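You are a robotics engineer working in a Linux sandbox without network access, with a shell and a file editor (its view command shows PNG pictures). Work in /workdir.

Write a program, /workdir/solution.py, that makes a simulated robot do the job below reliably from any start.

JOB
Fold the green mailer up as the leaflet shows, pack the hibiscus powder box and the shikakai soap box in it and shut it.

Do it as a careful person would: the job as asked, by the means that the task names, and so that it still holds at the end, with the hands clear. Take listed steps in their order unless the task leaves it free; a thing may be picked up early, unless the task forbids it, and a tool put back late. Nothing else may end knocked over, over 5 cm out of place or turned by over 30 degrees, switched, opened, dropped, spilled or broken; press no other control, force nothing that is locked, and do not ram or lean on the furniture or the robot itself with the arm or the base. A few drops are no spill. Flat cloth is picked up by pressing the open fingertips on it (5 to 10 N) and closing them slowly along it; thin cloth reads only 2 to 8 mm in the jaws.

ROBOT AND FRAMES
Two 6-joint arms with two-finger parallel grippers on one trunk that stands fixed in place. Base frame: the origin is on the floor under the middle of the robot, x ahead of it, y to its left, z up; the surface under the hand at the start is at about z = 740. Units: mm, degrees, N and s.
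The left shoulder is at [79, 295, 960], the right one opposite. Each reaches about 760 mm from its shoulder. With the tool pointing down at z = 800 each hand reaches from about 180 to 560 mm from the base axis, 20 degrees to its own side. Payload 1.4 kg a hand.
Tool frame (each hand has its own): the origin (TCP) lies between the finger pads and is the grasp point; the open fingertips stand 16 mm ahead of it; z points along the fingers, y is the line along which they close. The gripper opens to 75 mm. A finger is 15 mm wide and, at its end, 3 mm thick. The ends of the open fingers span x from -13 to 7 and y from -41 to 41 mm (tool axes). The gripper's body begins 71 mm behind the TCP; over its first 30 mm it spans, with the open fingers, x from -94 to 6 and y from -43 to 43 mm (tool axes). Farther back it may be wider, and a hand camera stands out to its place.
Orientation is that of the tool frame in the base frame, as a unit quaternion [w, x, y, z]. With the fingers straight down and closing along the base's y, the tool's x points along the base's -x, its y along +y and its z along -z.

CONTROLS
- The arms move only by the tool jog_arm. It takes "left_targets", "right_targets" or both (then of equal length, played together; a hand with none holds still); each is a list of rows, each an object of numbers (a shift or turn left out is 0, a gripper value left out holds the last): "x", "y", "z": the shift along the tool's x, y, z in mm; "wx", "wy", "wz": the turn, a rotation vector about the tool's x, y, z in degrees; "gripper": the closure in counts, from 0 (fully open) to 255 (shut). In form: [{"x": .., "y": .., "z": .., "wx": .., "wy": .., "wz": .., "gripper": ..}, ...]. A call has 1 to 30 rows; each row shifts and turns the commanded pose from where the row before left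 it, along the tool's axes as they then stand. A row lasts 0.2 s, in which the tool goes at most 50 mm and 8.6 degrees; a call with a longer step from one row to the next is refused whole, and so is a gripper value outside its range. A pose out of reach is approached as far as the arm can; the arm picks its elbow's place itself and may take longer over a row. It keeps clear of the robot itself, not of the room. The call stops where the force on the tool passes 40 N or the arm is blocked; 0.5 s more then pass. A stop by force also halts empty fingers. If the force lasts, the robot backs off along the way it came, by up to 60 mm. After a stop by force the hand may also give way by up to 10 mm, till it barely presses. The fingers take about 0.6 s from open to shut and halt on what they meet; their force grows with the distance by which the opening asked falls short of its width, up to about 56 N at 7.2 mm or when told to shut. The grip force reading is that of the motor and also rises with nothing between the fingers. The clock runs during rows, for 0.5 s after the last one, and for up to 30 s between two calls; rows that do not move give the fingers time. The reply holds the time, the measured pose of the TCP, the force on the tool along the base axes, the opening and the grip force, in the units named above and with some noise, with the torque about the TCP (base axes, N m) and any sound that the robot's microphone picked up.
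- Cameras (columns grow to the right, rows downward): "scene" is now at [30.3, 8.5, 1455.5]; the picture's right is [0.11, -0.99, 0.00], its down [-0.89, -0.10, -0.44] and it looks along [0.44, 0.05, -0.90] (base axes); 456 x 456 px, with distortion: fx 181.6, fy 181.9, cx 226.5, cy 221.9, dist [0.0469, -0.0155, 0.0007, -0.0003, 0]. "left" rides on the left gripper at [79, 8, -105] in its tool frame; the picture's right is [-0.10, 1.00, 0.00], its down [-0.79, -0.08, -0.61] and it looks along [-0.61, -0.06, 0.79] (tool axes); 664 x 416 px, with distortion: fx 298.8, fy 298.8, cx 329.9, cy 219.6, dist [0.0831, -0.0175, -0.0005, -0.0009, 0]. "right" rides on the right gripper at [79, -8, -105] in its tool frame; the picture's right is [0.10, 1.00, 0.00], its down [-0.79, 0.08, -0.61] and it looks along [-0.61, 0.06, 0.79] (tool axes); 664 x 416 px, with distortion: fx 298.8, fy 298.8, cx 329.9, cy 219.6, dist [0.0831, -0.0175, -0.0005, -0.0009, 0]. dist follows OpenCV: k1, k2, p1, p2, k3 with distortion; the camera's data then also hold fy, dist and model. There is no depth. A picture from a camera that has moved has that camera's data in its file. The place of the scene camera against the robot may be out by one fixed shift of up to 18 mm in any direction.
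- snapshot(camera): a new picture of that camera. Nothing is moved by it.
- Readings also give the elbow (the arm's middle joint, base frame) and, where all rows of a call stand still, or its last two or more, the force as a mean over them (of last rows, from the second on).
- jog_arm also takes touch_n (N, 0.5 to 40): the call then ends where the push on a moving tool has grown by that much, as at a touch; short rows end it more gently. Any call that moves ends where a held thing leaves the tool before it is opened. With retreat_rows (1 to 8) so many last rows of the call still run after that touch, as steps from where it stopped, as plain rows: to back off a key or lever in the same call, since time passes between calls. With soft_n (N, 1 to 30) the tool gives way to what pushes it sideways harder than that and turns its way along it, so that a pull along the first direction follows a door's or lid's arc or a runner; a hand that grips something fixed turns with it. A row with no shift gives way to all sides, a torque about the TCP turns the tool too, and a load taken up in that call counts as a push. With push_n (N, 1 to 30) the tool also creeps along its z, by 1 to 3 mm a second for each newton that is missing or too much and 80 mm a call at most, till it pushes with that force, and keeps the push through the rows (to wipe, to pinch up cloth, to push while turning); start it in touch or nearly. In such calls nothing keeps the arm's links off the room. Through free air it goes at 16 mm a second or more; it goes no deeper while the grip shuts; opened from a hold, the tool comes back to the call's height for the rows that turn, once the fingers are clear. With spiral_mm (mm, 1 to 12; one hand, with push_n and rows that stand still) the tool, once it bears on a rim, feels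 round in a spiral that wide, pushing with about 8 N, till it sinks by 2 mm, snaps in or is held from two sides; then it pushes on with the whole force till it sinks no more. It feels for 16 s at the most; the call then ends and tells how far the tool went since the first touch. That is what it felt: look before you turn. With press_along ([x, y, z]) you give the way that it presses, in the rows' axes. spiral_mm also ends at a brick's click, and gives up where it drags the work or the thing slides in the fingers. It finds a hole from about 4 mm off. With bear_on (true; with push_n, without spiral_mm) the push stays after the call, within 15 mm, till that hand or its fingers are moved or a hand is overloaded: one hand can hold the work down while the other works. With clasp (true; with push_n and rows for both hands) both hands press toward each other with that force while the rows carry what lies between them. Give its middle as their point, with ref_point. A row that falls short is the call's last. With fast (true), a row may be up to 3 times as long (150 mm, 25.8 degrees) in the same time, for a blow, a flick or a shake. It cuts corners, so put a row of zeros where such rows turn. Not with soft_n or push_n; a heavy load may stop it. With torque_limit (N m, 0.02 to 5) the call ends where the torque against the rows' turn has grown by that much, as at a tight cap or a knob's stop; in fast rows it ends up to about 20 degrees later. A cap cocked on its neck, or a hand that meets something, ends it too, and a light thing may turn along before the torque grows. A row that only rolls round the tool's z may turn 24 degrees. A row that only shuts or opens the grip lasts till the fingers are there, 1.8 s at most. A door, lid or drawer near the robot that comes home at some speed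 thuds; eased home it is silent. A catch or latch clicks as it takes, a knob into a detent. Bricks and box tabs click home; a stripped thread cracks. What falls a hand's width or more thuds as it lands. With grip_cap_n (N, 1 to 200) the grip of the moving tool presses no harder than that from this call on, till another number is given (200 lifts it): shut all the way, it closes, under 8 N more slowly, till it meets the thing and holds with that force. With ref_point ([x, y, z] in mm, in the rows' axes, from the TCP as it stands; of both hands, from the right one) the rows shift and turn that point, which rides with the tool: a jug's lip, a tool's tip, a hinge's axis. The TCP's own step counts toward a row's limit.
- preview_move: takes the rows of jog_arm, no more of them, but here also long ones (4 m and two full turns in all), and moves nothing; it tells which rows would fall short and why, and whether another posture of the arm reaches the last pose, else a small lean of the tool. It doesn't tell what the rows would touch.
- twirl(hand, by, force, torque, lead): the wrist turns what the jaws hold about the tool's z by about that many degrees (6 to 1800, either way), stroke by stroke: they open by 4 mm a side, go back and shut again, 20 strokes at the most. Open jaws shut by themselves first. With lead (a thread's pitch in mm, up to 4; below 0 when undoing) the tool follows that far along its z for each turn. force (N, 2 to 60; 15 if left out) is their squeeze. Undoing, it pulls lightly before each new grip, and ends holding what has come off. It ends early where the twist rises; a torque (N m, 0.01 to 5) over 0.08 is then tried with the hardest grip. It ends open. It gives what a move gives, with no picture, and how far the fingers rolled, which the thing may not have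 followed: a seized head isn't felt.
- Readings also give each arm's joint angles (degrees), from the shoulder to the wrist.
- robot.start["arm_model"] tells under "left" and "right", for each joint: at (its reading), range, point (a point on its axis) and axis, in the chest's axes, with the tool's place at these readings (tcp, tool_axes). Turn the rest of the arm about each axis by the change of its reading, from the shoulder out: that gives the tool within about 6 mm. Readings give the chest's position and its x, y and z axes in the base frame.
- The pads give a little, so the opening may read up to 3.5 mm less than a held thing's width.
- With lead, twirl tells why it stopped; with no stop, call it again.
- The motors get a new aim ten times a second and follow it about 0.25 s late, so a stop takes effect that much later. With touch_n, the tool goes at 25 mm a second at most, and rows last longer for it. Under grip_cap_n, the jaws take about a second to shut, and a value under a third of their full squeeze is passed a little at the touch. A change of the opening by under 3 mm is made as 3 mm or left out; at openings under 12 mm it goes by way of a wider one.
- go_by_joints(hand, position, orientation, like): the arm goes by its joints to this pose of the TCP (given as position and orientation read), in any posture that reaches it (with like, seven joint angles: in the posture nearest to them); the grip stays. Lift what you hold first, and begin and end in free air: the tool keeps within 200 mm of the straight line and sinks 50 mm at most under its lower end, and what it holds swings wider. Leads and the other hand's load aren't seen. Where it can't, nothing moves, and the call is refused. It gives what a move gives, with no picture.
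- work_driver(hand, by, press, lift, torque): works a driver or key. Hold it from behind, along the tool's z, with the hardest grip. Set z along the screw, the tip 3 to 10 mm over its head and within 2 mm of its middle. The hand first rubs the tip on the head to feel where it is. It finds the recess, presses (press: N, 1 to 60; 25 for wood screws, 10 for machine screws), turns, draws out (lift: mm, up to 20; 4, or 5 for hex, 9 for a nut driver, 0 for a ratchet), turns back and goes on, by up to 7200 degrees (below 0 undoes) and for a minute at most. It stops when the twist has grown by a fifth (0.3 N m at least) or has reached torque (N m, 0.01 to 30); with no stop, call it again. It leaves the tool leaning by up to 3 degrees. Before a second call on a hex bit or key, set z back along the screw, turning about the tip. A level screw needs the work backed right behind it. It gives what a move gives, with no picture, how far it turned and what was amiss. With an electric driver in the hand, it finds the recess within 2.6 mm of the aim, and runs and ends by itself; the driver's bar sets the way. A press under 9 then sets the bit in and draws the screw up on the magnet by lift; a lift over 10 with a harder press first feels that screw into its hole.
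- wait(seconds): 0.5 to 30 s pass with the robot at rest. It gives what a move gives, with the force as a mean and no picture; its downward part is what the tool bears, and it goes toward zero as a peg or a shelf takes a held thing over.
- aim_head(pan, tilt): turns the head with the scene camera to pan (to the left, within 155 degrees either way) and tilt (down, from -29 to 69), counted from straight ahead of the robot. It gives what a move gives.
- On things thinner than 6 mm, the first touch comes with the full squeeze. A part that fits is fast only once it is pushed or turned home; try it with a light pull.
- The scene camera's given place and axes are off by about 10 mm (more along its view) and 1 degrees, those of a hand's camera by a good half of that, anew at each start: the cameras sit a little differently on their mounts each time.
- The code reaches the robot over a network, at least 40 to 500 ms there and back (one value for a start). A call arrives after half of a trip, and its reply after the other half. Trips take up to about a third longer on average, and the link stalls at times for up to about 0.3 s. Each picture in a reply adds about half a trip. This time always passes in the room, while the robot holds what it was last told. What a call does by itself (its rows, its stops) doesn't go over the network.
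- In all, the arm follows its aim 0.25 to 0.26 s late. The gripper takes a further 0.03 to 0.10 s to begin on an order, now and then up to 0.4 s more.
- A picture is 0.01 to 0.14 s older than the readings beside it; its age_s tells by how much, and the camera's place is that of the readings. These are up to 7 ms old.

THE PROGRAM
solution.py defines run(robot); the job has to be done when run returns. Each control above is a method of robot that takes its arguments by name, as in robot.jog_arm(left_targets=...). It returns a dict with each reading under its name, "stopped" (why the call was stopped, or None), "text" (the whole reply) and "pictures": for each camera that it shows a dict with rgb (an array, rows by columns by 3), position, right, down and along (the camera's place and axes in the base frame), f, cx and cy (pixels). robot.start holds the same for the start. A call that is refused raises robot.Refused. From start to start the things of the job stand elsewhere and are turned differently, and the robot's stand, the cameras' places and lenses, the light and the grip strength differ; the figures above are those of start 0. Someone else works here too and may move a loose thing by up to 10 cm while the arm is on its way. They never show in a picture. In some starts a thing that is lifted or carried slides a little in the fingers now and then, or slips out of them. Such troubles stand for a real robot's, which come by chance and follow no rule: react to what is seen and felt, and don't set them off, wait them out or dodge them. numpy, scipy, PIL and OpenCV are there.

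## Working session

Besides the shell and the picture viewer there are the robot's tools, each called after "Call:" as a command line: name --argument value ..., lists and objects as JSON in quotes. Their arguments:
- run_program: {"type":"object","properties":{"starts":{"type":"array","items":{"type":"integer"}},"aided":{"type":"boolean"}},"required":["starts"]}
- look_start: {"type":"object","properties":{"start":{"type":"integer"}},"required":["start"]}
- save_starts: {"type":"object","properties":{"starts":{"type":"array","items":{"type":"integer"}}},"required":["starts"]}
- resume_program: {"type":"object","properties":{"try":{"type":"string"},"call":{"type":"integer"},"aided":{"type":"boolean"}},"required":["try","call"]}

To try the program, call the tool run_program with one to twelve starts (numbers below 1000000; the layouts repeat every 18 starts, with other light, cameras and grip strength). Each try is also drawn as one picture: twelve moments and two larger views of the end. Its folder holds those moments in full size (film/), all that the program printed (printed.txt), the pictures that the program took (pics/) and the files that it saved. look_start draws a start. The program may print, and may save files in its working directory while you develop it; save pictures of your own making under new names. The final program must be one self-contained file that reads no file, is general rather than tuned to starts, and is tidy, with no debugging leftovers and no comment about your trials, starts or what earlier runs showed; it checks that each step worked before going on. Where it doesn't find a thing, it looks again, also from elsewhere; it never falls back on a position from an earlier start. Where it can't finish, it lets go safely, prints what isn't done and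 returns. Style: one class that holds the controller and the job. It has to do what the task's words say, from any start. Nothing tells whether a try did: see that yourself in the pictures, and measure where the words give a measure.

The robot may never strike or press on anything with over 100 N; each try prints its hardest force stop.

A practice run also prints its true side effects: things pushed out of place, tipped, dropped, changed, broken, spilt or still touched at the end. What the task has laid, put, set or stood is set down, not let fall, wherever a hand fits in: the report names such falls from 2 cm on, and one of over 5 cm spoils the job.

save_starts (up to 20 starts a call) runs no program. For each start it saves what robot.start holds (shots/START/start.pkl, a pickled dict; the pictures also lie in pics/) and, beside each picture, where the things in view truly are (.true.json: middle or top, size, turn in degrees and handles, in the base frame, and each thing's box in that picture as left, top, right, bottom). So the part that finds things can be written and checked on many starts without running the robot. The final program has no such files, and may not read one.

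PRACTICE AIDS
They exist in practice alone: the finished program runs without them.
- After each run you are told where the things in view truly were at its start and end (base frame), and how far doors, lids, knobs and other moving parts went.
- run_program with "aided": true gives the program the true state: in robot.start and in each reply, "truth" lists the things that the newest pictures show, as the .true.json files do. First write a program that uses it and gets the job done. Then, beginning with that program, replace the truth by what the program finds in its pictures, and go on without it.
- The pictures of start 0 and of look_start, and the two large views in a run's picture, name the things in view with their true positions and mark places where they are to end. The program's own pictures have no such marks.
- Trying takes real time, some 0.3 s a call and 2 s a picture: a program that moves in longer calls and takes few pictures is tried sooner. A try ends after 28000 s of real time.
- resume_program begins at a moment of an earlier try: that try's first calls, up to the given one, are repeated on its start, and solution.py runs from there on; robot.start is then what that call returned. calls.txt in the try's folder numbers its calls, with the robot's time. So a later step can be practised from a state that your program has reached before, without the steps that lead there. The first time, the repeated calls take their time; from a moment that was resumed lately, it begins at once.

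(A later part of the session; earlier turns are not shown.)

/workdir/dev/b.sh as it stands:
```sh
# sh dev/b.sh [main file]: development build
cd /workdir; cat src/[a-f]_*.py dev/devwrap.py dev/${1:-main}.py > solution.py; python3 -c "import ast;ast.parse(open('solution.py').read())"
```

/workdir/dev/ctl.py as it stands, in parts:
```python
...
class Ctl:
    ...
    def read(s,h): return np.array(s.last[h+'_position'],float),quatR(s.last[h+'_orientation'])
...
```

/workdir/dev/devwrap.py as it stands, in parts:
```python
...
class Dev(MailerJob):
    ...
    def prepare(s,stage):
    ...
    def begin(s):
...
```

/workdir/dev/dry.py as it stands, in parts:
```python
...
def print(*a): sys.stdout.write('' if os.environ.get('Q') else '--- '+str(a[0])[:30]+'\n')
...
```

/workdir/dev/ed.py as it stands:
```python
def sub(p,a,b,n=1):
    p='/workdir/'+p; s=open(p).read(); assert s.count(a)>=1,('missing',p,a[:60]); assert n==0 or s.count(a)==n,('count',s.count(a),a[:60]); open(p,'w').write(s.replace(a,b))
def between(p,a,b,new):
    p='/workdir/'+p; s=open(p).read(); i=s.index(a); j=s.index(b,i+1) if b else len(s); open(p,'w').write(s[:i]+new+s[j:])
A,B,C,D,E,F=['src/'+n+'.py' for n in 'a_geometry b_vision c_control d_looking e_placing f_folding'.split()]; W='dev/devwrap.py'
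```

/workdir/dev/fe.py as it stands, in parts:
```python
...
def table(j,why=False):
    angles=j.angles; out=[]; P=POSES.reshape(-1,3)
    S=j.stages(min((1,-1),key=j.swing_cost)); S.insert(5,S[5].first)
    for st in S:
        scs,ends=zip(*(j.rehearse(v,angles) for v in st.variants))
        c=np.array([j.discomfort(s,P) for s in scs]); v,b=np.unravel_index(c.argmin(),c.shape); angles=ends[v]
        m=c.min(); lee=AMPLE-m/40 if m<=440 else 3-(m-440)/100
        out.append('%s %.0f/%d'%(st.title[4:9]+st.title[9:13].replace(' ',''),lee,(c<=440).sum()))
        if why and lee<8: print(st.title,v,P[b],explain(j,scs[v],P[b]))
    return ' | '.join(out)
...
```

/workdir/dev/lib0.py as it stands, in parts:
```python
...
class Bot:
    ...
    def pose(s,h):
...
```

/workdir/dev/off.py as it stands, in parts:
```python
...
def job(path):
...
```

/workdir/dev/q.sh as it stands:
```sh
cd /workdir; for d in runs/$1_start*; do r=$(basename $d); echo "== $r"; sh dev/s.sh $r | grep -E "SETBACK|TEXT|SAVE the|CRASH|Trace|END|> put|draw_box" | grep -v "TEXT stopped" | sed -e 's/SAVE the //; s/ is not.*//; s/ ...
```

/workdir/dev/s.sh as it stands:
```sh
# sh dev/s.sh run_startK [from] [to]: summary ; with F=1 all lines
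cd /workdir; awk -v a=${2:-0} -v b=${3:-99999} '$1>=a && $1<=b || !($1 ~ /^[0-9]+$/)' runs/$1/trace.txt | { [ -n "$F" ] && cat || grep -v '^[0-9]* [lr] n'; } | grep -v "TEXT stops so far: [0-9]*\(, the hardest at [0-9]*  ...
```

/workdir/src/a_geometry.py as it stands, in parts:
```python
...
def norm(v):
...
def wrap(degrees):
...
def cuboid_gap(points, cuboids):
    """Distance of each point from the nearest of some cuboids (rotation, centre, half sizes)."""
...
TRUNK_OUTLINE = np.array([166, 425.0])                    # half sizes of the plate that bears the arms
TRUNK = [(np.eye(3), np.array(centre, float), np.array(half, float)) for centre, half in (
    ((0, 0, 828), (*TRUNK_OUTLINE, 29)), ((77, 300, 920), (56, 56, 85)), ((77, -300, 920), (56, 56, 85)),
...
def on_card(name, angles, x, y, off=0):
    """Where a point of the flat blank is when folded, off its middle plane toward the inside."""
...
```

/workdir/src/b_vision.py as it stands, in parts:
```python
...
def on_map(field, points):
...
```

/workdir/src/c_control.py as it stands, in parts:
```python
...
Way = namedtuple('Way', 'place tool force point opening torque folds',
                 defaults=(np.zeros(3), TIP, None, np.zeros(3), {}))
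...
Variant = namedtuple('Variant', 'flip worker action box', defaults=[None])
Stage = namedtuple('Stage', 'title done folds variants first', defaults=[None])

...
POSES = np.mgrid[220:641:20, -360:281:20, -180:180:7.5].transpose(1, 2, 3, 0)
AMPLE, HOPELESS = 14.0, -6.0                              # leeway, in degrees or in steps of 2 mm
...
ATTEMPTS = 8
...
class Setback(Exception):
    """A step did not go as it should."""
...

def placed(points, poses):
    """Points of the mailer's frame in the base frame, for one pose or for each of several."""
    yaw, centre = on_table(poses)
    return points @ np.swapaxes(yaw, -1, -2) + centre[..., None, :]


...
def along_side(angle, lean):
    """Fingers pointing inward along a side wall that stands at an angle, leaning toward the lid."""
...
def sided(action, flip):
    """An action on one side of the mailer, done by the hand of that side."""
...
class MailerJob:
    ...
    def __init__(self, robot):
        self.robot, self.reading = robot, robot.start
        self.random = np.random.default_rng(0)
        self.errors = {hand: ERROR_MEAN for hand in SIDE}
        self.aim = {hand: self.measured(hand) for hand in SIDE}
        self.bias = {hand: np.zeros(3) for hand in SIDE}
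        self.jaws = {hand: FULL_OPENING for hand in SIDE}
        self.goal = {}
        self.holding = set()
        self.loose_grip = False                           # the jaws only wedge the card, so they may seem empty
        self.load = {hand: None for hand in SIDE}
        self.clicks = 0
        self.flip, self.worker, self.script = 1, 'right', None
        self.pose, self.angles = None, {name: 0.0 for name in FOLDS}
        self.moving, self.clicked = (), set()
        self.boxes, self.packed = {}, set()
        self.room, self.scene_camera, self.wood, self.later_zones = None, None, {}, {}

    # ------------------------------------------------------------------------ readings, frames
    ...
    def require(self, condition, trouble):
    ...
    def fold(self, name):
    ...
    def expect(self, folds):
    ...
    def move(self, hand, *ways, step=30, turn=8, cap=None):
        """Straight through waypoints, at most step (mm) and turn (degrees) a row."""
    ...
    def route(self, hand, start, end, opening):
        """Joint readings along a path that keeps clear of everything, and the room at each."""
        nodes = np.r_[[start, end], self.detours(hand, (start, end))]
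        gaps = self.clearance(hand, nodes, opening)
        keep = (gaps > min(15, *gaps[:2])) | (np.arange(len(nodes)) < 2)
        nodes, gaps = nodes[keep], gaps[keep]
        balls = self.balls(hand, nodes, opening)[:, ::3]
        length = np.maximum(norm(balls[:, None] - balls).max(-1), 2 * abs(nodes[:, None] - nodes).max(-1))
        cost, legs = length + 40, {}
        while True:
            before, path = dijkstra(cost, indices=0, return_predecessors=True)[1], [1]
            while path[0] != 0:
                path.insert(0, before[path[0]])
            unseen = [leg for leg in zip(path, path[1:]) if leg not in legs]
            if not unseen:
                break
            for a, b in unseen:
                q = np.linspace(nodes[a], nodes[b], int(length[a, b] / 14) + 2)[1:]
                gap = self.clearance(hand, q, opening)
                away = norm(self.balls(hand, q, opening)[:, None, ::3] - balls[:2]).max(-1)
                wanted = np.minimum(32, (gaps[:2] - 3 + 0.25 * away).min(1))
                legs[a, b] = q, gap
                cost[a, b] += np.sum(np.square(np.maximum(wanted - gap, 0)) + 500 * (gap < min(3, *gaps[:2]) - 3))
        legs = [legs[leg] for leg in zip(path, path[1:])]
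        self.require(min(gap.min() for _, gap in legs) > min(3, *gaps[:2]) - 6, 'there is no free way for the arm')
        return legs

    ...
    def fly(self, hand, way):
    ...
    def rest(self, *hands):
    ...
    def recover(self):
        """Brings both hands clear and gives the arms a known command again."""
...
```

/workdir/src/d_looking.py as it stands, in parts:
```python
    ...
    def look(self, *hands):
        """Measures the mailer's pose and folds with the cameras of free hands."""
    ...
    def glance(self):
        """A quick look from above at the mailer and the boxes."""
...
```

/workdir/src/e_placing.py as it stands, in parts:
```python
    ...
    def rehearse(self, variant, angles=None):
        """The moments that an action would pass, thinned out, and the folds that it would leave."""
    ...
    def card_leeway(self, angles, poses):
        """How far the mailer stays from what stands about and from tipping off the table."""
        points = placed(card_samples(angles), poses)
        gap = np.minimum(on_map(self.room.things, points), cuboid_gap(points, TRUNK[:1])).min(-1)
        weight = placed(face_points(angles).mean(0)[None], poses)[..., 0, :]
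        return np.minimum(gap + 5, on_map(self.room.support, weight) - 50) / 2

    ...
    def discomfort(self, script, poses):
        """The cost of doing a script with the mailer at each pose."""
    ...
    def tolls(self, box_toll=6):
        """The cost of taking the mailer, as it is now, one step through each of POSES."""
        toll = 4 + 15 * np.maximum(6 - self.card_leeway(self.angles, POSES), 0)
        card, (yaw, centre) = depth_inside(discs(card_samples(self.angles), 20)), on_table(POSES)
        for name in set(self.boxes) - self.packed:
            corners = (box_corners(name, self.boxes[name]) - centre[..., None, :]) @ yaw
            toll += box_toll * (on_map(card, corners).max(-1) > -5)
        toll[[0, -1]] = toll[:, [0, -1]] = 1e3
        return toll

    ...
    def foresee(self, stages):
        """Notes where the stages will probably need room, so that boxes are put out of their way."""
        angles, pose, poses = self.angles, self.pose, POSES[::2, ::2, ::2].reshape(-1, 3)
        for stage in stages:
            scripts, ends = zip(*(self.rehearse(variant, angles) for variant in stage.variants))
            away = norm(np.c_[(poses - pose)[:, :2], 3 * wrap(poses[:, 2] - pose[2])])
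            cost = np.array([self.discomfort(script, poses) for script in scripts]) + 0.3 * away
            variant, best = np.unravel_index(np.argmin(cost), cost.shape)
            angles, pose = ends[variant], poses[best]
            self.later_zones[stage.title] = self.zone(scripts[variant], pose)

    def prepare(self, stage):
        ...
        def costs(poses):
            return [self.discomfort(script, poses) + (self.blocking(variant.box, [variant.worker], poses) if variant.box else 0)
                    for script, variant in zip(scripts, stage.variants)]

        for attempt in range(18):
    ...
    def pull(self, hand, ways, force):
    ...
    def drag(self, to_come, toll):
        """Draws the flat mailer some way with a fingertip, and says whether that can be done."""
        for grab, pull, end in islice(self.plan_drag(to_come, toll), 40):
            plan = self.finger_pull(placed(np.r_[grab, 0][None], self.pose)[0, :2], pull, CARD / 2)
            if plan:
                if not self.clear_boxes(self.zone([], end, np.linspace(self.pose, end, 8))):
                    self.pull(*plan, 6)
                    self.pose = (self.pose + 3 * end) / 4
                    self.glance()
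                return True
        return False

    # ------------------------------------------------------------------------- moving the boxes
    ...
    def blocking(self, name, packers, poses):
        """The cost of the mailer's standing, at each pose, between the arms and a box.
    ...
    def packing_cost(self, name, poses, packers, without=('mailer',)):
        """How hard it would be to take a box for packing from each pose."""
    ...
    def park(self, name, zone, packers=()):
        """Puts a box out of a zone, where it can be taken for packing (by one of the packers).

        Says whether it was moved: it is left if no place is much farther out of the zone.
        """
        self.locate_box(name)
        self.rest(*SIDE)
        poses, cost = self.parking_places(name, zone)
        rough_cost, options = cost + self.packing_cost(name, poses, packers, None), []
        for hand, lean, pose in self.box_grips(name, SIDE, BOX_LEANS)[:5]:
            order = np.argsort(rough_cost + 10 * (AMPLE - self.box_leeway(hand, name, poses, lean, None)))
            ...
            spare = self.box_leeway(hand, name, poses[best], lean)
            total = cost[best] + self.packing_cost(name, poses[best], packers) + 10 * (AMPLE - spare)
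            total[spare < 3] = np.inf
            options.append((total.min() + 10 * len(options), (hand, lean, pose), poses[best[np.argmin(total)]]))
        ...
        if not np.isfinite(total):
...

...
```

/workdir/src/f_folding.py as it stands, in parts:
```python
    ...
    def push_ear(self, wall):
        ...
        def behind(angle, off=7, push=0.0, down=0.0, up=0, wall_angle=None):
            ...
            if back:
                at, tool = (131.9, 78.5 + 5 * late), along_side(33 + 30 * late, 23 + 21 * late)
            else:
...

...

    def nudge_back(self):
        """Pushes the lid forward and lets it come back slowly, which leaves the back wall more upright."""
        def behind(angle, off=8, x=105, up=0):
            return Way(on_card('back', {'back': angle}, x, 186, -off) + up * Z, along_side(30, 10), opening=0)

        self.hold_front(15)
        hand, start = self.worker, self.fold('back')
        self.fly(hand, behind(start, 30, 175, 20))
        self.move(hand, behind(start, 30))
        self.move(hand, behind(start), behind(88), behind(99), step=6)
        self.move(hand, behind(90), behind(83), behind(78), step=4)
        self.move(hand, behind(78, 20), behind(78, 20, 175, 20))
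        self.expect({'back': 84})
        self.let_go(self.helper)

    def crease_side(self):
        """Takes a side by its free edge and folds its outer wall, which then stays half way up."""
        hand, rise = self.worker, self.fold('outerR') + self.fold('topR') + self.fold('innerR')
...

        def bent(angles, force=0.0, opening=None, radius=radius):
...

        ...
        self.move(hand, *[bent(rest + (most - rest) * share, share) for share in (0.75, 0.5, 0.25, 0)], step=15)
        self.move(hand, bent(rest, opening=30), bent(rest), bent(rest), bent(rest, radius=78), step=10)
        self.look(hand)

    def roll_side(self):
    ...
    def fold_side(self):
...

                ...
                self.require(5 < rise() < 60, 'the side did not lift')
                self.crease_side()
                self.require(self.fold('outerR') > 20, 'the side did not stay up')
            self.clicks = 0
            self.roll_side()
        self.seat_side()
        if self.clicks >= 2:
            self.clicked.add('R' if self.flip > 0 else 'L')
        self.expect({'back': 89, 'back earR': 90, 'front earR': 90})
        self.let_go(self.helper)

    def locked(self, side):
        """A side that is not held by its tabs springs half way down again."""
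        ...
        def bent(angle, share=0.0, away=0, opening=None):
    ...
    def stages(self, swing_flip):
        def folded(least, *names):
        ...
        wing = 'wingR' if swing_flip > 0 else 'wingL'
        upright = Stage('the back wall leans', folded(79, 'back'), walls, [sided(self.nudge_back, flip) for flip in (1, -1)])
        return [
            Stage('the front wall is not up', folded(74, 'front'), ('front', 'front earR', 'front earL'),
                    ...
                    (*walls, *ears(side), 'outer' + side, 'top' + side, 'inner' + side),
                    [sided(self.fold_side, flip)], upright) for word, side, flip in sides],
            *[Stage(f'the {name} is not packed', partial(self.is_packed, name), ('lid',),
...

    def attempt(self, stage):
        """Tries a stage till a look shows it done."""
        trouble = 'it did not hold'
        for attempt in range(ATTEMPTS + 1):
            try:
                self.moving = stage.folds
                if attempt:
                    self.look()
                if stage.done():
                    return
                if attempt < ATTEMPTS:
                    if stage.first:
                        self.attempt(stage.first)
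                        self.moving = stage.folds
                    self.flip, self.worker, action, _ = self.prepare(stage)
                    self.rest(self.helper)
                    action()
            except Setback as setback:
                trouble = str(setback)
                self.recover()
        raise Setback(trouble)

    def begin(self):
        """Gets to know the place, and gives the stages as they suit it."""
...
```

```bash
cd /workdir; cat > /tmp/e2.py <<'EOF'
exec(open('/workdir/dev/ed.py').read())
# pedestal
sub(A,'''TRUNK = [(np.eye(3)''','''PEDESTAL = 92.0                                           # radius of the column under that plate
TRUNK = [(np.eye(3)''')
sub(E,'''        gap = np.minimum(on_map(self.room.things, points), cuboid_gap(points, TRUNK[:1])).min(-1)
''','''        gap = np.min([on_map(self.room.things, points), cuboid_gap(points, TRUNK[:1]),
                      norm(points[..., :2]) - PEDESTAL], (0, -1))
''')
# ear
sub(F,"(131.9, 78.5 + 5 * late)","(131.9, 85 - 1.5 * late)")
# nudge
between(F,'''    def nudge_back(self):''','''    def crease_side(self):''','''    def nudge_back(self):
        """Pushes the lid forward by a wing and lets it come back slowly.

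        The back wall then stays upright; if it leans, its ear stands too high for the side to roll over it.
        """
        def behind(angle, off=10, x=122, up=0):
            return Way(on_card('back', {'back': angle}, x, 175, -off) + up * Z, along_side(30, 35), opening=0)

        hand, start = self.worker, self.fold('back')
        self.fly(hand, behind(start, 32, 168, 20))
        self.move(hand, behind(start, 32))
        self.move(hand, behind(start), behind(87), behind(96), step=6)
        self.move(hand, behind(88), behind(81), behind(75), step=4)
        self.move(hand, behind(75, 22), behind(75, 22, 168, 20))
        self.expect({'back': 84})

''')
sub(F,'''bent(rest, radius=78), step=10)
        self.look(hand)
''','''bent(rest, radius=78), step=10)
''')
sub(F,'''                self.crease_side()
                self.require(self.fold('outerR') > 20, 'the side did not stay up')
            self.clicks = 0
''','''                self.crease_side()
            for _ in range(2):
                if not self.locked('L' if self.flip > 0 else 'R'):
                    self.nudge_back()
                self.look(self.worker)
                if self.fold('back') > 82:
                    break
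            self.require(self.fold('outerR') > 20, 'the side did not stay up')
            self.clicks = 0
''')
sub(F,'''        upright = Stage('the back wall leans', folded(79, 'back'), walls, [sided(self.nudge_back, flip) for flip in (1, -1)])
''','')
sub(F,"[sided(self.fold_side, flip)], upright)","[sided(self.fold_side, flip)])")
sub(C,"Stage = namedtuple('Stage', 'title done folds variants first', defaults=[None])","Stage = namedtuple('Stage', 'title done folds variants')")
between(F,'''    def attempt(self, stage):''','''    def begin(self):''','''    def attempt(self, stage):
        """Tries a stage till a look shows it done."""
        trouble, self.moving, self.failed_at = 'it did not hold', stage.folds, []
        for attempt in range(ATTEMPTS + 1):
            try:
                if attempt:
                    self.look()
                if stage.done():
                    return
                if attempt:
                    self.failed_at.append(self.pose)
                if attempt < ATTEMPTS:
                    self.flip, self.worker, action, _ = self.prepare(stage)
                    self.rest(self.helper)
                    action()
            except Setback as setback:
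                trouble = str(setback)
                self.recover()
        raise Setback(trouble)

''')
sub(C,'''        self.boxes, self.packed = {}, set()
''','''        self.boxes, self.packed = {}, set()
        self.failed_at, self.snags = [], []               # poses of the mailer where a stage or a pull failed
''')
sub(C,'''def placed(points, poses):''','''def pose_gap(poses, other):
    """How far poses are from another one; a degree counts as 3 mm."""
    return np.hypot(norm((poses - other)[..., :2]), 3 * wrap((poses - other)[..., 2]))


def nearness(poses, others):
    return sum(np.exp(-np.square(pose_gap(poses, other) / 35)) for other in others)


def placed(points, poses):''')
sub(E,'''            away = norm(np.c_[(poses - pose)[:, :2], 3 * wrap(poses[:, 2] - pose[2])])
            cost = np.array([self.discomfort(script, poses) for script in scripts]) + 0.3 * away
''','''            cost = np.array([self.discomfort(script, poses) for script in scripts]) + 0.3 * pose_gap(poses, pose)
''')
sub(E,'''        toll = 4 + 15 * np.maximum(6 - self.card_leeway(self.angles, POSES), 0)
''','''        toll = 4 + 15 * np.maximum(6 - self.card_leeway(self.angles, POSES), 0) + 30 * nearness(POSES, self.snags)
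''')
sub(E,'''            return [self.discomfort(script, poses) + (self.blocking(variant.box, [variant.worker], poses) if variant.box else 0)
                    for script, variant in zip(scripts, stage.variants)]
''','''            return [self.discomfort(script, poses) + 120 * nearness(poses, self.failed_at)
                    + (self.blocking(variant.box, [variant.worker], poses) if variant.box else 0)
                    for script, variant in zip(scripts, stage.variants)]
''')
sub(E,'''                    self.pull(*plan, 6)
                    self.pose = (self.pose + 3 * end) / 4
                    self.glance()
''','''                    self.pull(*plan, 6)
                    start, self.pose = self.pose, (self.pose + 3 * end) / 4
                    self.glance()
                    if pose_gap(self.pose, start) < 0.2 * pose_gap(end, start):
                        self.snags.append((start + end) / 2)
''')
sub(E,'''            total = cost[best] + self.packing_cost(name, poses[best], packers) + 10 * (AMPLE - spare)
''','''            total = (cost[best] + self.packing_cost(name, poses[best], packers) + 10 * (AMPLE - spare)
                     + 60 * np.maximum(8 - spare, 0))
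''')
sub(C,'''        keep = (gaps > min(15, *gaps[:2])) |''','''        keep = (gaps > min(15, *gaps[:2]) - 1) |''')
sub(C,'''        self.require(min(gap.min() for _, gap in legs) > min(3, *gaps[:2]) - 6, 'there is no free way for the arm')
''','''        least = min(3, *gaps[:2]) - 6 - 2 * min(len(self.failed_at), 3)
        self.require(min(gap.min() for _, gap in legs) > least, 'there is no free way for the arm')
''')
sub('dev/fe.py',"; S.insert(5,S[5].first)","")
EOF
python3 /tmp/e2.py; grep -n "\[1, 1, 2.5\]" src/*.py | cut -c1-150; python3 dev/fe.py 41 47
```

```text
src/d_looking.py:65:        return norm((found.pose - self.pose) * [1, 1, 2.5]) > 15 and found.share > stayed.share + 0.15
src/d_looking.py:100:            if norm((starts[1] - starts[0]) * [1, 1, 2.5]) < 6:
src/d_looking.py:212:            if norm((after - before) * [1, 1, 2.5]) > 6:
the back wall is not up 0 [ 300. -140. -105.] {'room': (11, 5, 'l', [-143, 174, 18]), 'card': (13, 16, 'r', [20, 20, 33]), 'cardlee': (2, 25, 'l', [-121, -58, 60]), 'trunk': (16, 25, 'l', [-121, -58, 60])}
L5 frontwal 14/52 | lid isno 14/1927 | back wall 3/0 | rightear 14/43 | left ears 14/57 | rightsid 14/38 | left side 9/28 | hibiscus 14/7562 | shikakai 14/7867 | rightwin 14/132 | left wing 14/199 | lid isno 14/186 23s
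the left side is not locked 0 [ 400.  -180.   -97.5] {'card': (6, 9, 'l', [-168, 0, 3]), 'joint4': (6, 21, 'l', [-92, -5, 112])}
L11 frontwal 14/143 | lid isno 14/2242 | back wall 11/127 | rightear 14/241 | left ears 14/476 | rightsid 14/100 | left side 5/12 | hibiscus 14/7944 | shikakai 14/8137 | rightwin 14/212 | left wing 14/447 | lid isno 14/162 35s
```

```bash
cd /workdir; cat > /tmp/e3.py <<'EOF'
exec(open('/workdir/dev/ed.py').read())
sub(C,'a degree counts as 3 mm','a degree counts as 2.5 mm'); sub(C,'3 * wrap((poses - other)','2.5 * wrap((poses - other)')
sub(D,'norm((found.pose - self.pose) * [1, 1, 2.5])','pose_gap(found.pose, self.pose)')
sub(D,'norm((starts[1] - starts[0]) * [1, 1, 2.5])','pose_gap(*starts)')
sub(D,'norm((after - before) * [1, 1, 2.5])','pose_gap(after, before)')
EOF
python3 /tmp/e3.py; cat > /tmp/t3.py <<'EOF'
exec(open('/workdir/dev/mp.py').read())
A0={'front':87,'back':72,'back earR':87,'back earL':87,'front earR':93,'front earL':93}
for f in [glob.glob(f'runs/088_start{k}/state_*.pkl')[0] for k in (41,47,40,52)]+['runs/089_start58/state_113.pkl','runs/089_start65/state_40.pkl','runs/089_start59/state_40.pkl']:
    j=job(f); A={**j.angles,**A0}; P=POSES.reshape(-1,3); out=[]
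    for flip in (1,-1):
        j.clicked=set(); s,B=j.rehearse(sided(j.fold_side,flip),A); c1=j.discomfort(s,P)
        j.clicked={'R' if flip>0 else 'L'}; s,B=j.rehearse(sided(j.fold_side,-flip),B); c2=j.discomfort(s,P)
        out.append('%d: %.0f/%d then %.0f/%d'%(flip,c1.min(),(c1<=300).sum(),c2.min(),(c2<=300).sum()))
    print(f[5:16],' | '.join(out),flush=True)
EOF
python3 /tmp/t3.py
```

```text
088_start41 1: 0/22 then 192/9 | -1: 2/11 then 416/0
088_start47 1: 0/72 then 354/0 | -1: 0/37 then 242/8
088_start40 1: 0/91 then 313/0 | -1: 0/61 then 230/15
088_start52 1: 15/25 then 210/25 | -1: 0/64 then 370/0
089_start58 1: 28/76 then 316/0 | -1: 0/71 then 207/20
089_start65 1: 0/98 then 321/0 | -1: 0/48 then 203/15
089_start59 1: 0/19 then 171/12 | -1: 0/14 then 373/0
```

```bash
cd /workdir; sh dev/b.sh
```

```text
(no output)
```

Call:
run_program --starts '[77,79,83,62]' --aided true

```text
start 77: the program ran to its end; ended at 2175 s after 1037 calls; force stops 1, the hardest at 40 N; side effects: none; picture: runs/090_start77/film.png
truly, at the start (base frame, mm): green mailer middle [382.0, -173.0, 741.0], turned 140.0 degrees; hibiscus powder box middle [564.0, 13.0, 749.0], turned 111.0 degrees; green mailer inside top [379.0, -177.0, 743.0], turned 140.0 degrees; shikakai soap box middle [405.0, 106.0, 749.0], turned -162.0 degrees; green mailer back wall middle [325.0, -241.0, 741.0], turned to -0.0 degrees (shut 90.0, open 0.0); green mailer right back ear middle [238.0, -166.0, 741.0], turned to 0.0 degrees (shut 90.0, open 0.0); green mailer right outer wall middle [286.0, -93.0, 741.0], turned to -0.0 degrees (shut 90.0, open 0.0); green mailer lid middle [270.0, -307.0, 741.0], turned to -0.0 degrees (shut 90.0, open 0.0);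 green mailer left back ear middle [415.0, -314.0, 741.0], turned to 0.0 degrees (shut 90.0, open 0.0); green mailer front wall middle [438.0, -106.0, 741.0], turned to 0.0 degrees (shut 90.0, open 0.0); green mailer left outer wall middle [478.0, -254.0, 741.0], turned to -0.0 degrees (shut 90.0, open 0.0); green mailer right wall top middle [259.0, -71.0, 741.0], turned to 0.0 degrees (shut 90.0, open 0.0); green mailer right lid wing middle [189.0, -240.0, 741.0], turned to 0.0 degrees (shut 90.0, open 0.0); green mailer right front ear middle [349.0, -33.0, 741.0], turned to -0.0 degrees (shut 90.0, open 0.0); green mailer left lid wing middle [351.0, -375.0, 741.0], turned to 0.0 degrees (shut 90.0, open 0.0); green mailer left wall top middle [505.0, -276.0, 741.0], turned to 0.0 degrees (shut 90.0, open 0.0)
truly, at the end (base frame, mm): green mailer middle [405.0, -3.0, 741.0], turned -105.0 degrees; hibiscus powder box middle [308.0, -540.0, 749.0], turned 101.0 degrees; green mailer inside top [409.0, -4.0, 743.0], turned -105.0 degrees; shikakai soap box middle [665.0, -81.0, 749.0], turned -140.0 degrees; green mailer right lid wing middle [433.0, -120.0, 860.0], turned to 0.5 degrees (shut 90.0, open 0.0); green mailer right wall top middle [381.0, -90.0, 805.0], turned to 82.3 degrees (shut 90.0, open 0.0); green mailer right outer wall middle [380.0, -93.0, 773.0], turned to 89.6 degrees (shut 90.0, open 0.0); green mailer left wall top middle [429.0, 84.0, 805.0], turned to 82.6 degrees (shut 90.0, open 0.0); green mailer right inner wall middle [382.0, -86.0, 774.0], turned to 97.0 degrees (shut 90.0, open 0.0); green mailer tuck flap middle [462.0, -19.0, 942.0], turned to 0.2 degrees (shut 90.0, open 0.0); green mailer left lid wing middle [489.0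, 83.0, 860.0], turned to 0.0 degrees (shut 90.0, open 0.0); green mailer left outer wall middle [430.0, 87.0, 773.0], turned to 89.6 degrees (shut 90.0, open 0.0); green mailer left inner wall middle [428.0, 80.0, 774.0], turned to 96.7 degrees (shut 90.0, open 0.0); green mailer lid middle [461.0, -18.0, 859.0], turned to -0.6 degrees (shut 90.0, open 0.0); green mailer front wall middle [351.0, 12.0, 773.0], turned to 89.7 degrees (shut 90.0, open 0.0); mailer leaflet middle [590.0, -424.0, 873.0], turned -135.0 degrees
truly, parts that move: green mailer back wall turns from 90 (shut) to 0 (open) degrees: -0 at the start, -0.2 to 92.4 on the way, 89.6 at the end; green mailer right back ear turns from 90 (shut) to 0 (open) degrees: 0 at the start, -13.1 to 144.8 on the way, 89.5 at the end; green mailer right outer wall turns from 90 (shut) to 0 (open) degrees: -0 at the start, -0.5 to 90.6 on the way, 89.6 at the end; green mailer lid turns from 90 (shut) to 0 (open) degrees: -0 at the start, -1.5 to 12.6 on the way, -0.6 at the end; green mailer left back ear turns from 90 (shut) to 0 (open) degrees: 0 at the start, -13.1 to 146.4 on the way, 89.5 at the end; green mailer front wall turns from 90 (shut) to 0 (open) degrees: 0 at the start, 0 to 145.6 on the way, 89.7 at the end; green mailer left outer wall turns from 90 (shut) to 0 (open) degrees: -0 at the start, -0.1 to 90.4 on the way, 89.6 at the end; green mailer right wall top turns from 90 (shut) to 0 (open) degrees: 0 at the start, -2.5 to 93.1 on the way, 82.3 at the end
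Not finished (the hibiscus powder box cannot be reached): the hibiscus powder box is not packed; the shikakai soap box is not packed; the right wing is not in; the left wing is not in; the lid is not shut

start 79: the program ran to its end; ended at 2192 s after 1068 calls; force stops 1, the hardest at 40 N; side effects: none; picture: runs/090_start79/film.png
truly, at the start (base frame, mm): green mailer middle [287.0, -96.0, 741.0], turned -145.0 degrees; hibiscus powder box middle [584.0, -135.0, 749.0], turned 93.0 degrees; green mailer inside top [289.0, -99.0, 743.0], turned -145.0 degrees; shikakai soap box middle [493.0, 98.0, 749.0], turned -2.0 degrees; green mailer left front ear middle [331.0, 41.0, 741.0], turned to -0.0 degrees (shut 90.0, open 0.0); green mailer back wall middle [337.0, -168.0, 741.0], turned to -0.0 degrees (shut 90.0, open 0.0); green mailer lid middle [387.0, -239.0, 741.0], turned to -0.0 degrees (shut 90.0, open 0.0); green mailer right lid wing middle [301.0, -299.0, 741.0], turned to 0.0 degrees (shut 90.0, open 0.0); green mailer right back ear middle [243.0, -233.0, 741.0], turned to 0.0 degrees (shut 90.0, open 0.0); green mailer front wall middle [236.0, -24.0, 741.0], turned to 0.0 degrees (shut 90.0, open 0.0); green mailer left outer wall middle [389.0, -24.0, 741.0], turned to -0.0 degrees (shut 90.0, open 0.0); green mailer left wall top middle [417.0, -4.0, 741.0], turned to 0.0 degrees (shut 90.0, open 0.0); green mailer tuck flap middle [435.0, -306.0, 741.0], turned to -0.0 degrees (shut 90.0, open 0.0); green mailer left inner wall middle [445.0, 16.0, 741.0], turned to 0.0 degrees (shut 90.0, open 0.0); green mailer left lid wing middle [473.0, -178.0, 741.0], turned to 0.0 degrees (shut 90.0, open 0.0); green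 mailer right outer wall middle [184.0, -168.0, 741.0], turned to -0.0 degrees (shut 90.0, open 0.0)
truly, at the end (base frame, mm): green mailer middle [335.0, -226.0, 741.0], turned -143.0 degrees; hibiscus powder box middle [315.0, -248.0, 752.0], turned -54.0 degrees; green mailer inside top [337.0, -229.0, 743.0], turned -143.0 degrees; shikakai soap box middle [368.0, -215.0, 752.0], turned -53.0 degrees; green mailer tuck flap middle [370.0, -273.0, 942.0], turned to 0.2 degrees (shut 90.0, open 0.0); green mailer right lid wing middle [285.0, -335.0, 860.0], turned to 0.6 degrees (shut 90.0, open 0.0); green mailer lid middle [369.0, -272.0, 859.0], turned to 0.2 degrees (shut 90.0, open 0.0); green mailer right wall top middle [262.0, -280.0, 805.0], turned to 79.4 degrees (shut 90.0, open 0.0); green mailer right inner wall middle [266.0, -277.0, 775.0], turned to 99.8 degrees (shut 90.0, open 0.0); green mailer right outer wall middle [260.0, -282.0, 773.0], turned to 89.6 degrees (shut 90.0, open 0.0); green mailer right back ear middle [281.0, -305.0, 772.0], turned to 89.5 degrees (shut 90.0, open 0.0); green mailer front wall middle [301.0, -180.0, 773.0], turned to 89.0 degrees (shut 90.0, open 0.0); green mailer left lid wing middle [454.0, -210.0, 860.0], turned to -0.1 degrees (shut 90.0, open 0.0); green mailer back wall middle [369.0, -272.0, 773.0], turned to 89.3 degrees (shut 90.0, open 0.0); green mailer left wall top middle [407.0, -172.0, 805.0], turned to 83.3 degrees (shut 90.0, open 0.0); green mailer left inner wall middle [404.0, -174.0, 774.0], turned to 96.0 degrees (shut 90.0, open 0.0)
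truly, parts that move: green mailer left front ear turns from 90 (shut) to 0 (open) degrees: -0 at the start, -20.9 to 161.8 on the way, 89.5 at the end; green mailer back wall turns from 90 (shut) to 0 (open) degrees: -0 at the start, -0.1 to 92.4 on the way, 89.3 at the end; green mailer lid turns from 90 (shut) to 0 (open) degrees: -0 at the start, -1.5 to 13 on the way, 0.2 at the end; green mailer right lid wing turns from 90 (shut) to 0 (open) degrees: 0 at the start, 0 to 3.9 on the way, 0.6 at the end; green mailer right back ear turns from 90 (shut) to 0 (open) degrees: 0 at the start, -10.8 to 148.3 on the way, 89.5 at the end; green mailer front wall turns from 90 (shut) to 0 (open) degrees: 0 at the start, 0 to 145.5 on the way, 89 at the end; green mailer left outer wall turns from 90 (shut) to 0 (open) degrees: -0 at the start, -0.1 to 90.4 on the way, 89.6 at the end; green mailer left wall top turns from 90 (shut) to 0 (open) degrees: 0 at the start, -3.1 to 99.1 on the way, 83.3 at the end
Not finished (the mailer cannot be made out): the right wing is not in; the left wing is not in; the lid is not shut

start 83: the program ran to its end; ended at 2600 s after 1039 calls; force stops 0; side effects: none; picture: runs/090_start83/film.png
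truly, at the start (base frame, mm): green mailer middle [461.0, -266.0, 741.0], turned 95.0 degrees; hibiscus powder box middle [598.0, 135.0, 749.0], turned -169.0 degrees; green mailer inside top [457.0, -267.0, 743.0], turned 95.0 degrees; shikakai soap box middle [588.0, -36.0, 749.0], turned -136.0 degrees; green mailer lid middle [287.0, -281.0, 741.0], turned to -0.0 degrees (shut 90.0, open 0.0); green mailer back wall middle [373.0, -274.0, 741.0], turned to -0.0 degrees (shut 90.0, open 0.0); green mailer right lid wing middle [278.0, -176.0, 741.0], turned to 0.0 degrees (shut 90.0, open 0.0); green mailer right back ear middle [365.0, -159.0, 741.0], turned to 0.0 degrees (shut 90.0, open 0.0); green mailer tuck flap middle [204.0, -287.0, 741.0], turned to 0.0 degrees (shut 90.0, open 0.0); green mailer left lid wing middle [295.0, -386.0, 741.0], turned to 0.0 degrees (shut 90.0, open 0.0); green mailer right outer wall middle [450.0, -142.0, 741.0], turned to -0.0 degrees (shut 90.0, open 0.0); green mailer left back ear middle [384.0, -388.0, 741.0], turned to 0.0 degrees (shut 90.0, open 0.0); green mailer right wall top middle [448.0, -107.0, 741.0], turned to 0.0 degrees (shut 90.0, open 0.0); green mailer right inner wall middle [445.0, -73.0, 741.0], turned to 0.0 degrees (shut 90.0, open 0.0); green mailer left outer wall middle [471.0, -391.0, 741.0], turned to -0.0 degrees (shut 90.0, open 0.0); green mailer front wall middle [548.0, -259.0, 741.0], turned to 0.0 degrees (shut 90.0, open 0.0)
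truly, at the end (base frame, mm): green mailer middle [466.0, 15.0, 741.0], turned -52.0 degrees; hibiscus powder box middle [490.0, -6.0, 752.0], turned -144.0 degrees; shikakai soap box middle [449.0, 46.0, 752.0], turned -141.0 degrees; green mailer left wall top middle [410.0, 85.0, 805.0], turned to 81.2 degrees (shut 90.0, open 0.0); green mailer left lid wing middle [413.0, 76.0, 816.0], turned to 93.5 degrees (shut 90.0, open 0.0); green mailer tuck flap middle [418.0, -23.0, 878.0], turned to 6.4 degrees (shut 90.0, open 0.0); green mailer left outer wall middle [408.0, 88.0, 773.0], turned to 89.6 degrees (shut 90.0, open 0.0); green mailer left front ear middle [385.0, 66.0, 772.0], turned to 89.5 degrees (shut 90.0, open 0.0); green mailer left inner wall middle [412.0, 82.0, 775.0], turned to 98.1 degrees (shut 90.0, open 0.0); folded uniform shorts middle [43.0, -492.0, 763.0], turned -135.0 degrees; green mailer lid middle [473.0, 21.0, 835.0], turned to 55.2 degrees (shut 90.0, open 0.0); green mailer front wall middle [421.0, -20.0, 773.0], turned to 90.3 degrees (shut 90.0, open 0.0); green mailer right lid wing middle [513.0, -51.0, 816.0], turned to 93.8 degrees (shut 90.0, open 0.0); uniform shorts middle [263.0, -619.0, 767.0], its own corners (two of the hem, then the upper outer ends) [[290.0, -641.0, 746.0], [301.0, -648.0, 753.0], [232.0, -671.0, 745.0], [184.0, -564.0, 747.0]], the middle of its top edge [150.0, -647.0, 749.0], 34% lying open; green mailer right wall top middle [522.0, -56.0, 805.0], turned to 79.3 degrees (shut 90.0, open 0.0); green mailer back wall middle [509.0, 49.0, 773.0], turned to 91.1 degrees (shut 90.0, open 0.0)
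truly, parts that move: green mailer lid turns from 90 (shut) to 0 (open) degrees: -0 at the start, -2.4 to 88.3 on the way, 55.2 at the end; green mailer back wall turns from 90 (shut) to 0 (open) degrees: -0 at the start, -0.1 to 92.4 on the way, 91.1 at the end; green mailer right lid wing turns from 90 (shut) to 0 (open) degrees: 0 at the start, -0.1 to 157.1 on the way, 93.8 at the end; green mailer right back ear turns from 90 (shut) to 0 (open) degrees: 0 at the start, -11.4 to 147.2 on the way, 89.5 at the end; green mailer tuck flap turns from 90 (shut) to 0 (open) degrees: 0 at the start, -9.9 to 78.8 on the way, 6.4 at the end; green mailer left lid wing turns from 90 (shut) to 0 (open) degrees: 0 at the start, -4.1 to 156.7 on the way, 93.5 at the end; green mailer right outer wall turns from 90 (shut) to 0 (open) degrees: -0 at the start, -0.1 to 90.6 on the way, 89.7 at the end; green mailer left back ear turns from 90 (shut) to 0 (open) degrees: 0 at the start, -11.4 to 143.3 on the way, 89.5 at the end
Not finished (there is no room to work): the lid is not shut

start 62: the program ran to its end; ended at 1192 s after 615 calls; force stops 0; side effects: none; picture: runs/090_start62/film.png
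truly, at the start (base frame, mm): green mailer middle [321.0, -131.0, 741.0], turned -169.0 degrees; hibiscus powder box middle [611.0, 100.0, 749.0], turned -8.0 degrees; green mailer inside top [321.0, -135.0, 743.0], turned -169.0 degrees; shikakai soap box middle [449.0, 91.0, 749.0], turned -59.0 degrees; green mailer back wall middle [337.0, -218.0, 741.0], turned to -0.0 degrees (shut 90.0, open 0.0); green mailer left back ear middle [450.0, -194.0, 741.0], turned to 0.0 degrees (shut 90.0, open 0.0); green mailer left outer wall middle [443.0, -107.0, 741.0], turned to -0.0 degrees (shut 90.0, open 0.0); green mailer front wall middle [304.0, -45.0, 741.0], turned to 0.0 degrees (shut 90.0, open 0.0); green mailer left wall top middle [477.0, -100.0, 741.0], turned to 0.0 degrees (shut 90.0, open 0.0); green mailer left front ear middle [417.0, -24.0, 741.0], turned to -0.0 degrees (shut 90.0, open 0.0); green mailer lid middle [354.0, -302.0, 741.0], turned to -0.0 degrees (shut 90.0, open 0.0); green mailer left lid wing middle [457.0, -282.0, 741.0], turned to 0.0 degrees (shut 90.0, open 0.0); green mailer right back ear middle [224.0, -238.0, 741.0], turned to 0.0 degrees (shut 90.0, open 0.0); green mailer left inner wall middle [511.0, -94.0, 741.0], turned to 0.0 degrees (shut 90.0, open 0.0); green mailer right outer wall middle [198.0, -155.0, 741.0], turned to -0.0 degrees (shut 90.0, open 0.0); green mailer right front ear middle [191.0, -68.0, 741.0], turned to -0.0 degrees (shut 90.0, open 0.0)
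truly, at the end (base frame, mm): green mailer middle [455.0, 83.0, 742.0], turned -89.0 degrees; green mailer inside top [459.0, 83.0, 743.0], turned -89.0 degrees; shikakai soap box middle [553.0, 163.0, 749.0], turned 101.0 degrees; green mailer left front ear middle [392.0, 197.0, 771.0], turned to -8.6 degrees (shut 90.0, open 0.0); green mailer left inner wall middle [453.0, 277.0, 742.0], turned to 0.1 degrees (shut 90.0, open 0.0); green mailer front wall middle [397.0, 82.0, 773.0], turned to 86.8 degrees (shut 90.0, open 0.0); green mailer left wall top middle [453.0, 243.0, 742.0], turned to -0.1 degrees (shut 90.0, open 0.0); green mailer left lid wing middle [543.0, 189.0, 855.0], turned to 0.8 degrees (shut 90.0, open 0.0); green mailer left outer wall middle [454.0, 208.0, 742.0], turned to 0.4 degrees (shut 90.0, open 0.0); green mailer left back ear middle [519.0, 198.0, 770.0], turned to -1.0 degrees (shut 90.0, open 0.0); green mailer right front ear middle [395.0, -33.0, 771.0], turned to -8.6 degrees (shut 90.0, open 0.0); green mailer tuck flap middle [568.0, 84.0, 934.0], turned to 0.4 degrees (shut 90.0, open 0.0); green mailer right inner wall middle [458.0, -111.0, 742.0], turned to 0.4 degrees (shut 90.0, open 0.0); green mailer lid middle [545.0, 84.0, 855.0], turned to -0.2 degrees (shut 90.0, open 0.0); mailer leaflet middle [540.0, -481.0, 873.0], turned -131.0 degrees; green mailer right wall top middle [457.0, -77.0, 742.0], turned to -0.3 degrees (shut 90.0, open 0.0)
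truly, parts that move: green mailer back wall turns from 90 (shut) to 0 (open) degrees: -0 at the start, -0.1 to 83.1 on the way, 73.7 at the end; green mailer left back ear turns from 90 (shut) to 0 (open) degrees: 0 at the start, -12.3 to 0.4 on the way, -1 at the end; green mailer left outer wall turns from 90 (shut) to 0 (open) degrees: -0 at the start, -0 to 0.4 on the way, 0.4 at the end; green mailer front wall turns from 90 (shut) to 0 (open) degrees: 0 at the start, 0 to 145.4 on the way, 86.8 at the end; green mailer left wall top turns from 90 (shut) to 0 (open) degrees: 0 at the start, -0.2 to 0 on the way, -0.1 at the end; green mailer left front ear turns from 90 (shut) to 0 (open) degrees: -0 at the start, -20.6 to 0.2 on the way, -8.6 at the end; green mailer lid turns from 90 (shut) to 0 (open) degrees: -0 at the start, -0.5 to 10.3 on the way, -0.2 at the end; green mailer left lid wing turns from 90 (shut) to 0 (open) degrees: 0 at the start, -2.5 to 29.6 on the way, 0.8 at the end
Not finished (the shikakai soap box cannot be found): the right ears are not in; the left ears are not in; the right side is not locked; the left side is not locked; the hibiscus powder box is not packed; the shikakai soap box is not packed; the right wing is not in; the left wing is not in; the lid is not shut
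```

```bash
cd /workdir; sh dev/q.sh 090; sh dev/s.sh 090_start83 840 | cut -c1-150 | head -50
```

```text
== 090_start62
40 front wall;52 > put left shikakai 540,240,60;168 lid;213 back wall;227 > put left hibiscus 680,80,-20;280 right ears;294 > put left shikakai 580,200,40;311 SETBACK the shikakai;333 > put left shikakai 560,160,100;335 TEXT the left forearm leant on something, up to 5 N;615 END real690;
== 090_start77
40 front wall;55 > put left hibiscus 540,100,40;66 SETBACK the shikakai was moved;86 SETBACK stopped in row 4 (right hand): the held thing left the tool;111 > put right shikakai 620,-120,20;131 > put right hibiscus 280,-520,-80;172 SETBACK stopped in row 14 (left hand): the force on the tool passed its limit at 40 N ;381 lid;396 > put right shikakai 660,-80,20;397 SETBACK stopped in row 3 (right hand): the held thing left the tool;418 > put right shikakai 340,-400,-40;465 back wall;478 > put right hibiscus 300,-540,-80;516 > put right shikakai 660,-80,40;574 right ears;629 left ears;681 right side;773 left side;862 hibiscus;885 > draw_box hibiscus;898 > draw_box hibiscus;929 > draw_box hibiscus;942 > draw_box hibiscus;971 > draw_box hibiscus;984 > draw_box hibiscus;1014 > draw_box hibiscus;1027 > draw_box hibiscus;1037 END real1486;
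== 090_start79
51 front wall;55 > draw_box hibiscus;78 > put right hibiscus 260,-480,-80;85 SETBACK stopped in row 1 (right hand): the force on the tool passed its limit at 40 N ;112 > put left shikakai 600,200,40;270 lid;313 back wall;328 > put right hibiscus 660,-20,20;381 right ears;394 > put left shikakai 640,100,-20;395 SETBACK stopped in row 9 (left hand): the held thing left the tool;421 > put left shikakai 640,100,-20;475 left ears;528 right side;631 left side;718 hibiscus;769 > put right hibiscus 600,-160,-40;803 shikakai;821 > put left shikakai 560,0,0;869 right wing;877 SETBACK stopped in row 10 (left hand): the arm was blocked (hand on something outside);1068 END real1467;
== 090_start83
40 front wall;53 > put right shikakai 700,-120,20;154 lid;168 > put right shikakai 580,-400,-60;213 back wall;227 > put left hibiscus 640,200,-20;297 right ears;351 left ears;404 right side;503 left side;558 SETBACK the card;636 hibiscus;679 shikakai;713 right wing;762 SETBACK stopped in row 2 (right hand): the held thing left the tool;802 left wing;864 lid;981 SETBACK there is no room to work;991 SETBACK there is no room to work;1000 SETBACK there is no room to work;1009 SETBACK there is no room to work;1018 SETBACK there is no room to work;1027 SETBACK there is no room to work;1039 END real1876;
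845 LOOK 0.81 9s 427,-69,-91 mv2.0,1.8,0.2 f=89 b=90 oR=90 tR=82/80 iR=98 beR=90 feR=90 wR=96 oL=89 tL=82 iL=98 beL=90 feL=90 wL=58
845 > squeeze_flap wingR
864 LOOK 0.78 6s 428,-66,-91 mv-1.9,1.0,0.0 f=89 b=89 oR=91 tR=82/80 iR=98 beR=90 feR=90 wR=94 oL=89 tL=82 iL=98 beL=90 feL=90 wL=94
864 SAVE the lid is not shut t2138 real1541
865 COURSE 428,-66,-91 -> 440,0,-68 cost 0 togo 28
865 > carry
879 LOOK 0.75 4s 435,-6,-69 mv2.5,0.2,-0.3 f=90 b=89 oR=89 tR=82/80 iR=98 beR=90 feR=90 wR=94 [L] wL=95
879 PREP lid is not shu 435,-6,-69 -1 left leeway 13 20s
879 SAVE prepared t2167 real1561
880 > hold_front
892 LOOK 0.75 10s 434,-9,-69 mv0.3,0.7,0.3 f=90 b=89 oR=90 tR=82/80 iR=98 beR=90 feR=90 wR=94 oL=89 tL=82 iL=98 beL=90 feL=90 wL=93
892 > crease_flap tuck
906 LOOK 0.80 12s 436,-8,-69 mv0.4,-1.1,0.4 f=90 b=89 tuck=45 oR=91 tR=82/80 iR=98 beR=90 feR=90 wR=95 oL=88 tL=82 iL=98 beL=90 feL=90 wL=93
906 > squeeze_flap tuck
943 LOOK 0.76 6s 426,-10,-66 mv-1.7,0.7,0.3 f=89 b=92 lid=54 tuck=35 oR=92 tR=82/79 iR=98 beR=90 feR=90 wR=95 [L] wL=94
944 COURSE 426,-10,-66 -> 500,-80,-82 cost 0 togo 33
944 > carry
944 > drag
944 PREP lid is not shu 426,-10,-66 1 right leeway 7 13s
944 SAVE prepared t2344 real1701
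945 > squeeze_flap tuck
980 LOOK 0.71 9s 465,17,-51 mv1.7,-0.6,-0.6 f=90 b=92 lid=60 tuck=7 oR=90 tR=82/79 iR=98 beR=90 feR=90 wR=94 oL=88 tL=82 iL=98 beL=90 feL=90 wL=96/94
981 COURSE 465,17,-51 -> 420,60,-38 cost 10002 togo 10019
981 SETBACK there is no room to work
981 > recover
990 LOOK 0.71 3s 466,16,-51 mv1.1,-0.5,-0.5 f=90 b=93 lid=54 tuck=5 oR=89 tR=82/79 iR=98 beR=90 feR=90 wR=94 oL=91 tL=82 iL=98 beL=90 feL=90 wL=96/94
991 COURSE 466,16,-51 -> 420,60,-38 cost 10004 togo 10021
991 > carry
991 > drag
991 SETBACK there is no room to work
991 > recover
999 LOOK 0.73 4s 466,18,-51 mv2.3,-1.6,-0.5 f=90 b=93 lid=54 tuck=6 oR=90 tR=82/79 iR=98 beR=90 feR=90 wR=96/94 [L] wL=97/94
1000 COURSE 466,18,-51 -> 420,60,-38 cost 10005 togo 10022
1000 > carry
1000 > drag
1000 SETBACK there is no room to work
1000 > recover
1008 LOOK 0.78 4s 466,15,-52 mv0.4,0.1,-0.3 f=90 b=92 lid=54 tuck=9/6 oR=91 tR=82/79 iR=98 beR=90 feR=90 wR=96/94 [L] wL=94
1009 COURSE 466,15,-52 -> 420,60,-38 cost 10007 togo 10023
1009 > carry
1009 > drag
1009 SETBACK there is no room to work
1009 > recover
1017 LOOK 0.75 4s 466,17,-52 mv1.4,-0.7,-0.4 f=90 b=92 lid=55 tuck=4 oR=89 tR=82/79 iR=98 beR=90 feR=90 wR=94 oL=89 tL=82 iL=98 beL=90 feL=90 wL=93
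1018 COURSE 466,17,-52 -> 400,20,-30 cost 10002 togo 10024
1018 > carry
1018 > drag
1018 SETBACK there is no room to work
1018 > recover
1026 LOOK 0.75 4s 465,18,-51 mv3.3,-0.8,-0.6 f=90 b=92 lid=54 tuck=6 oR=89 tR=82/79 iR=98 beR=90 feR=90 wR=94 [L] wL=97/94
```

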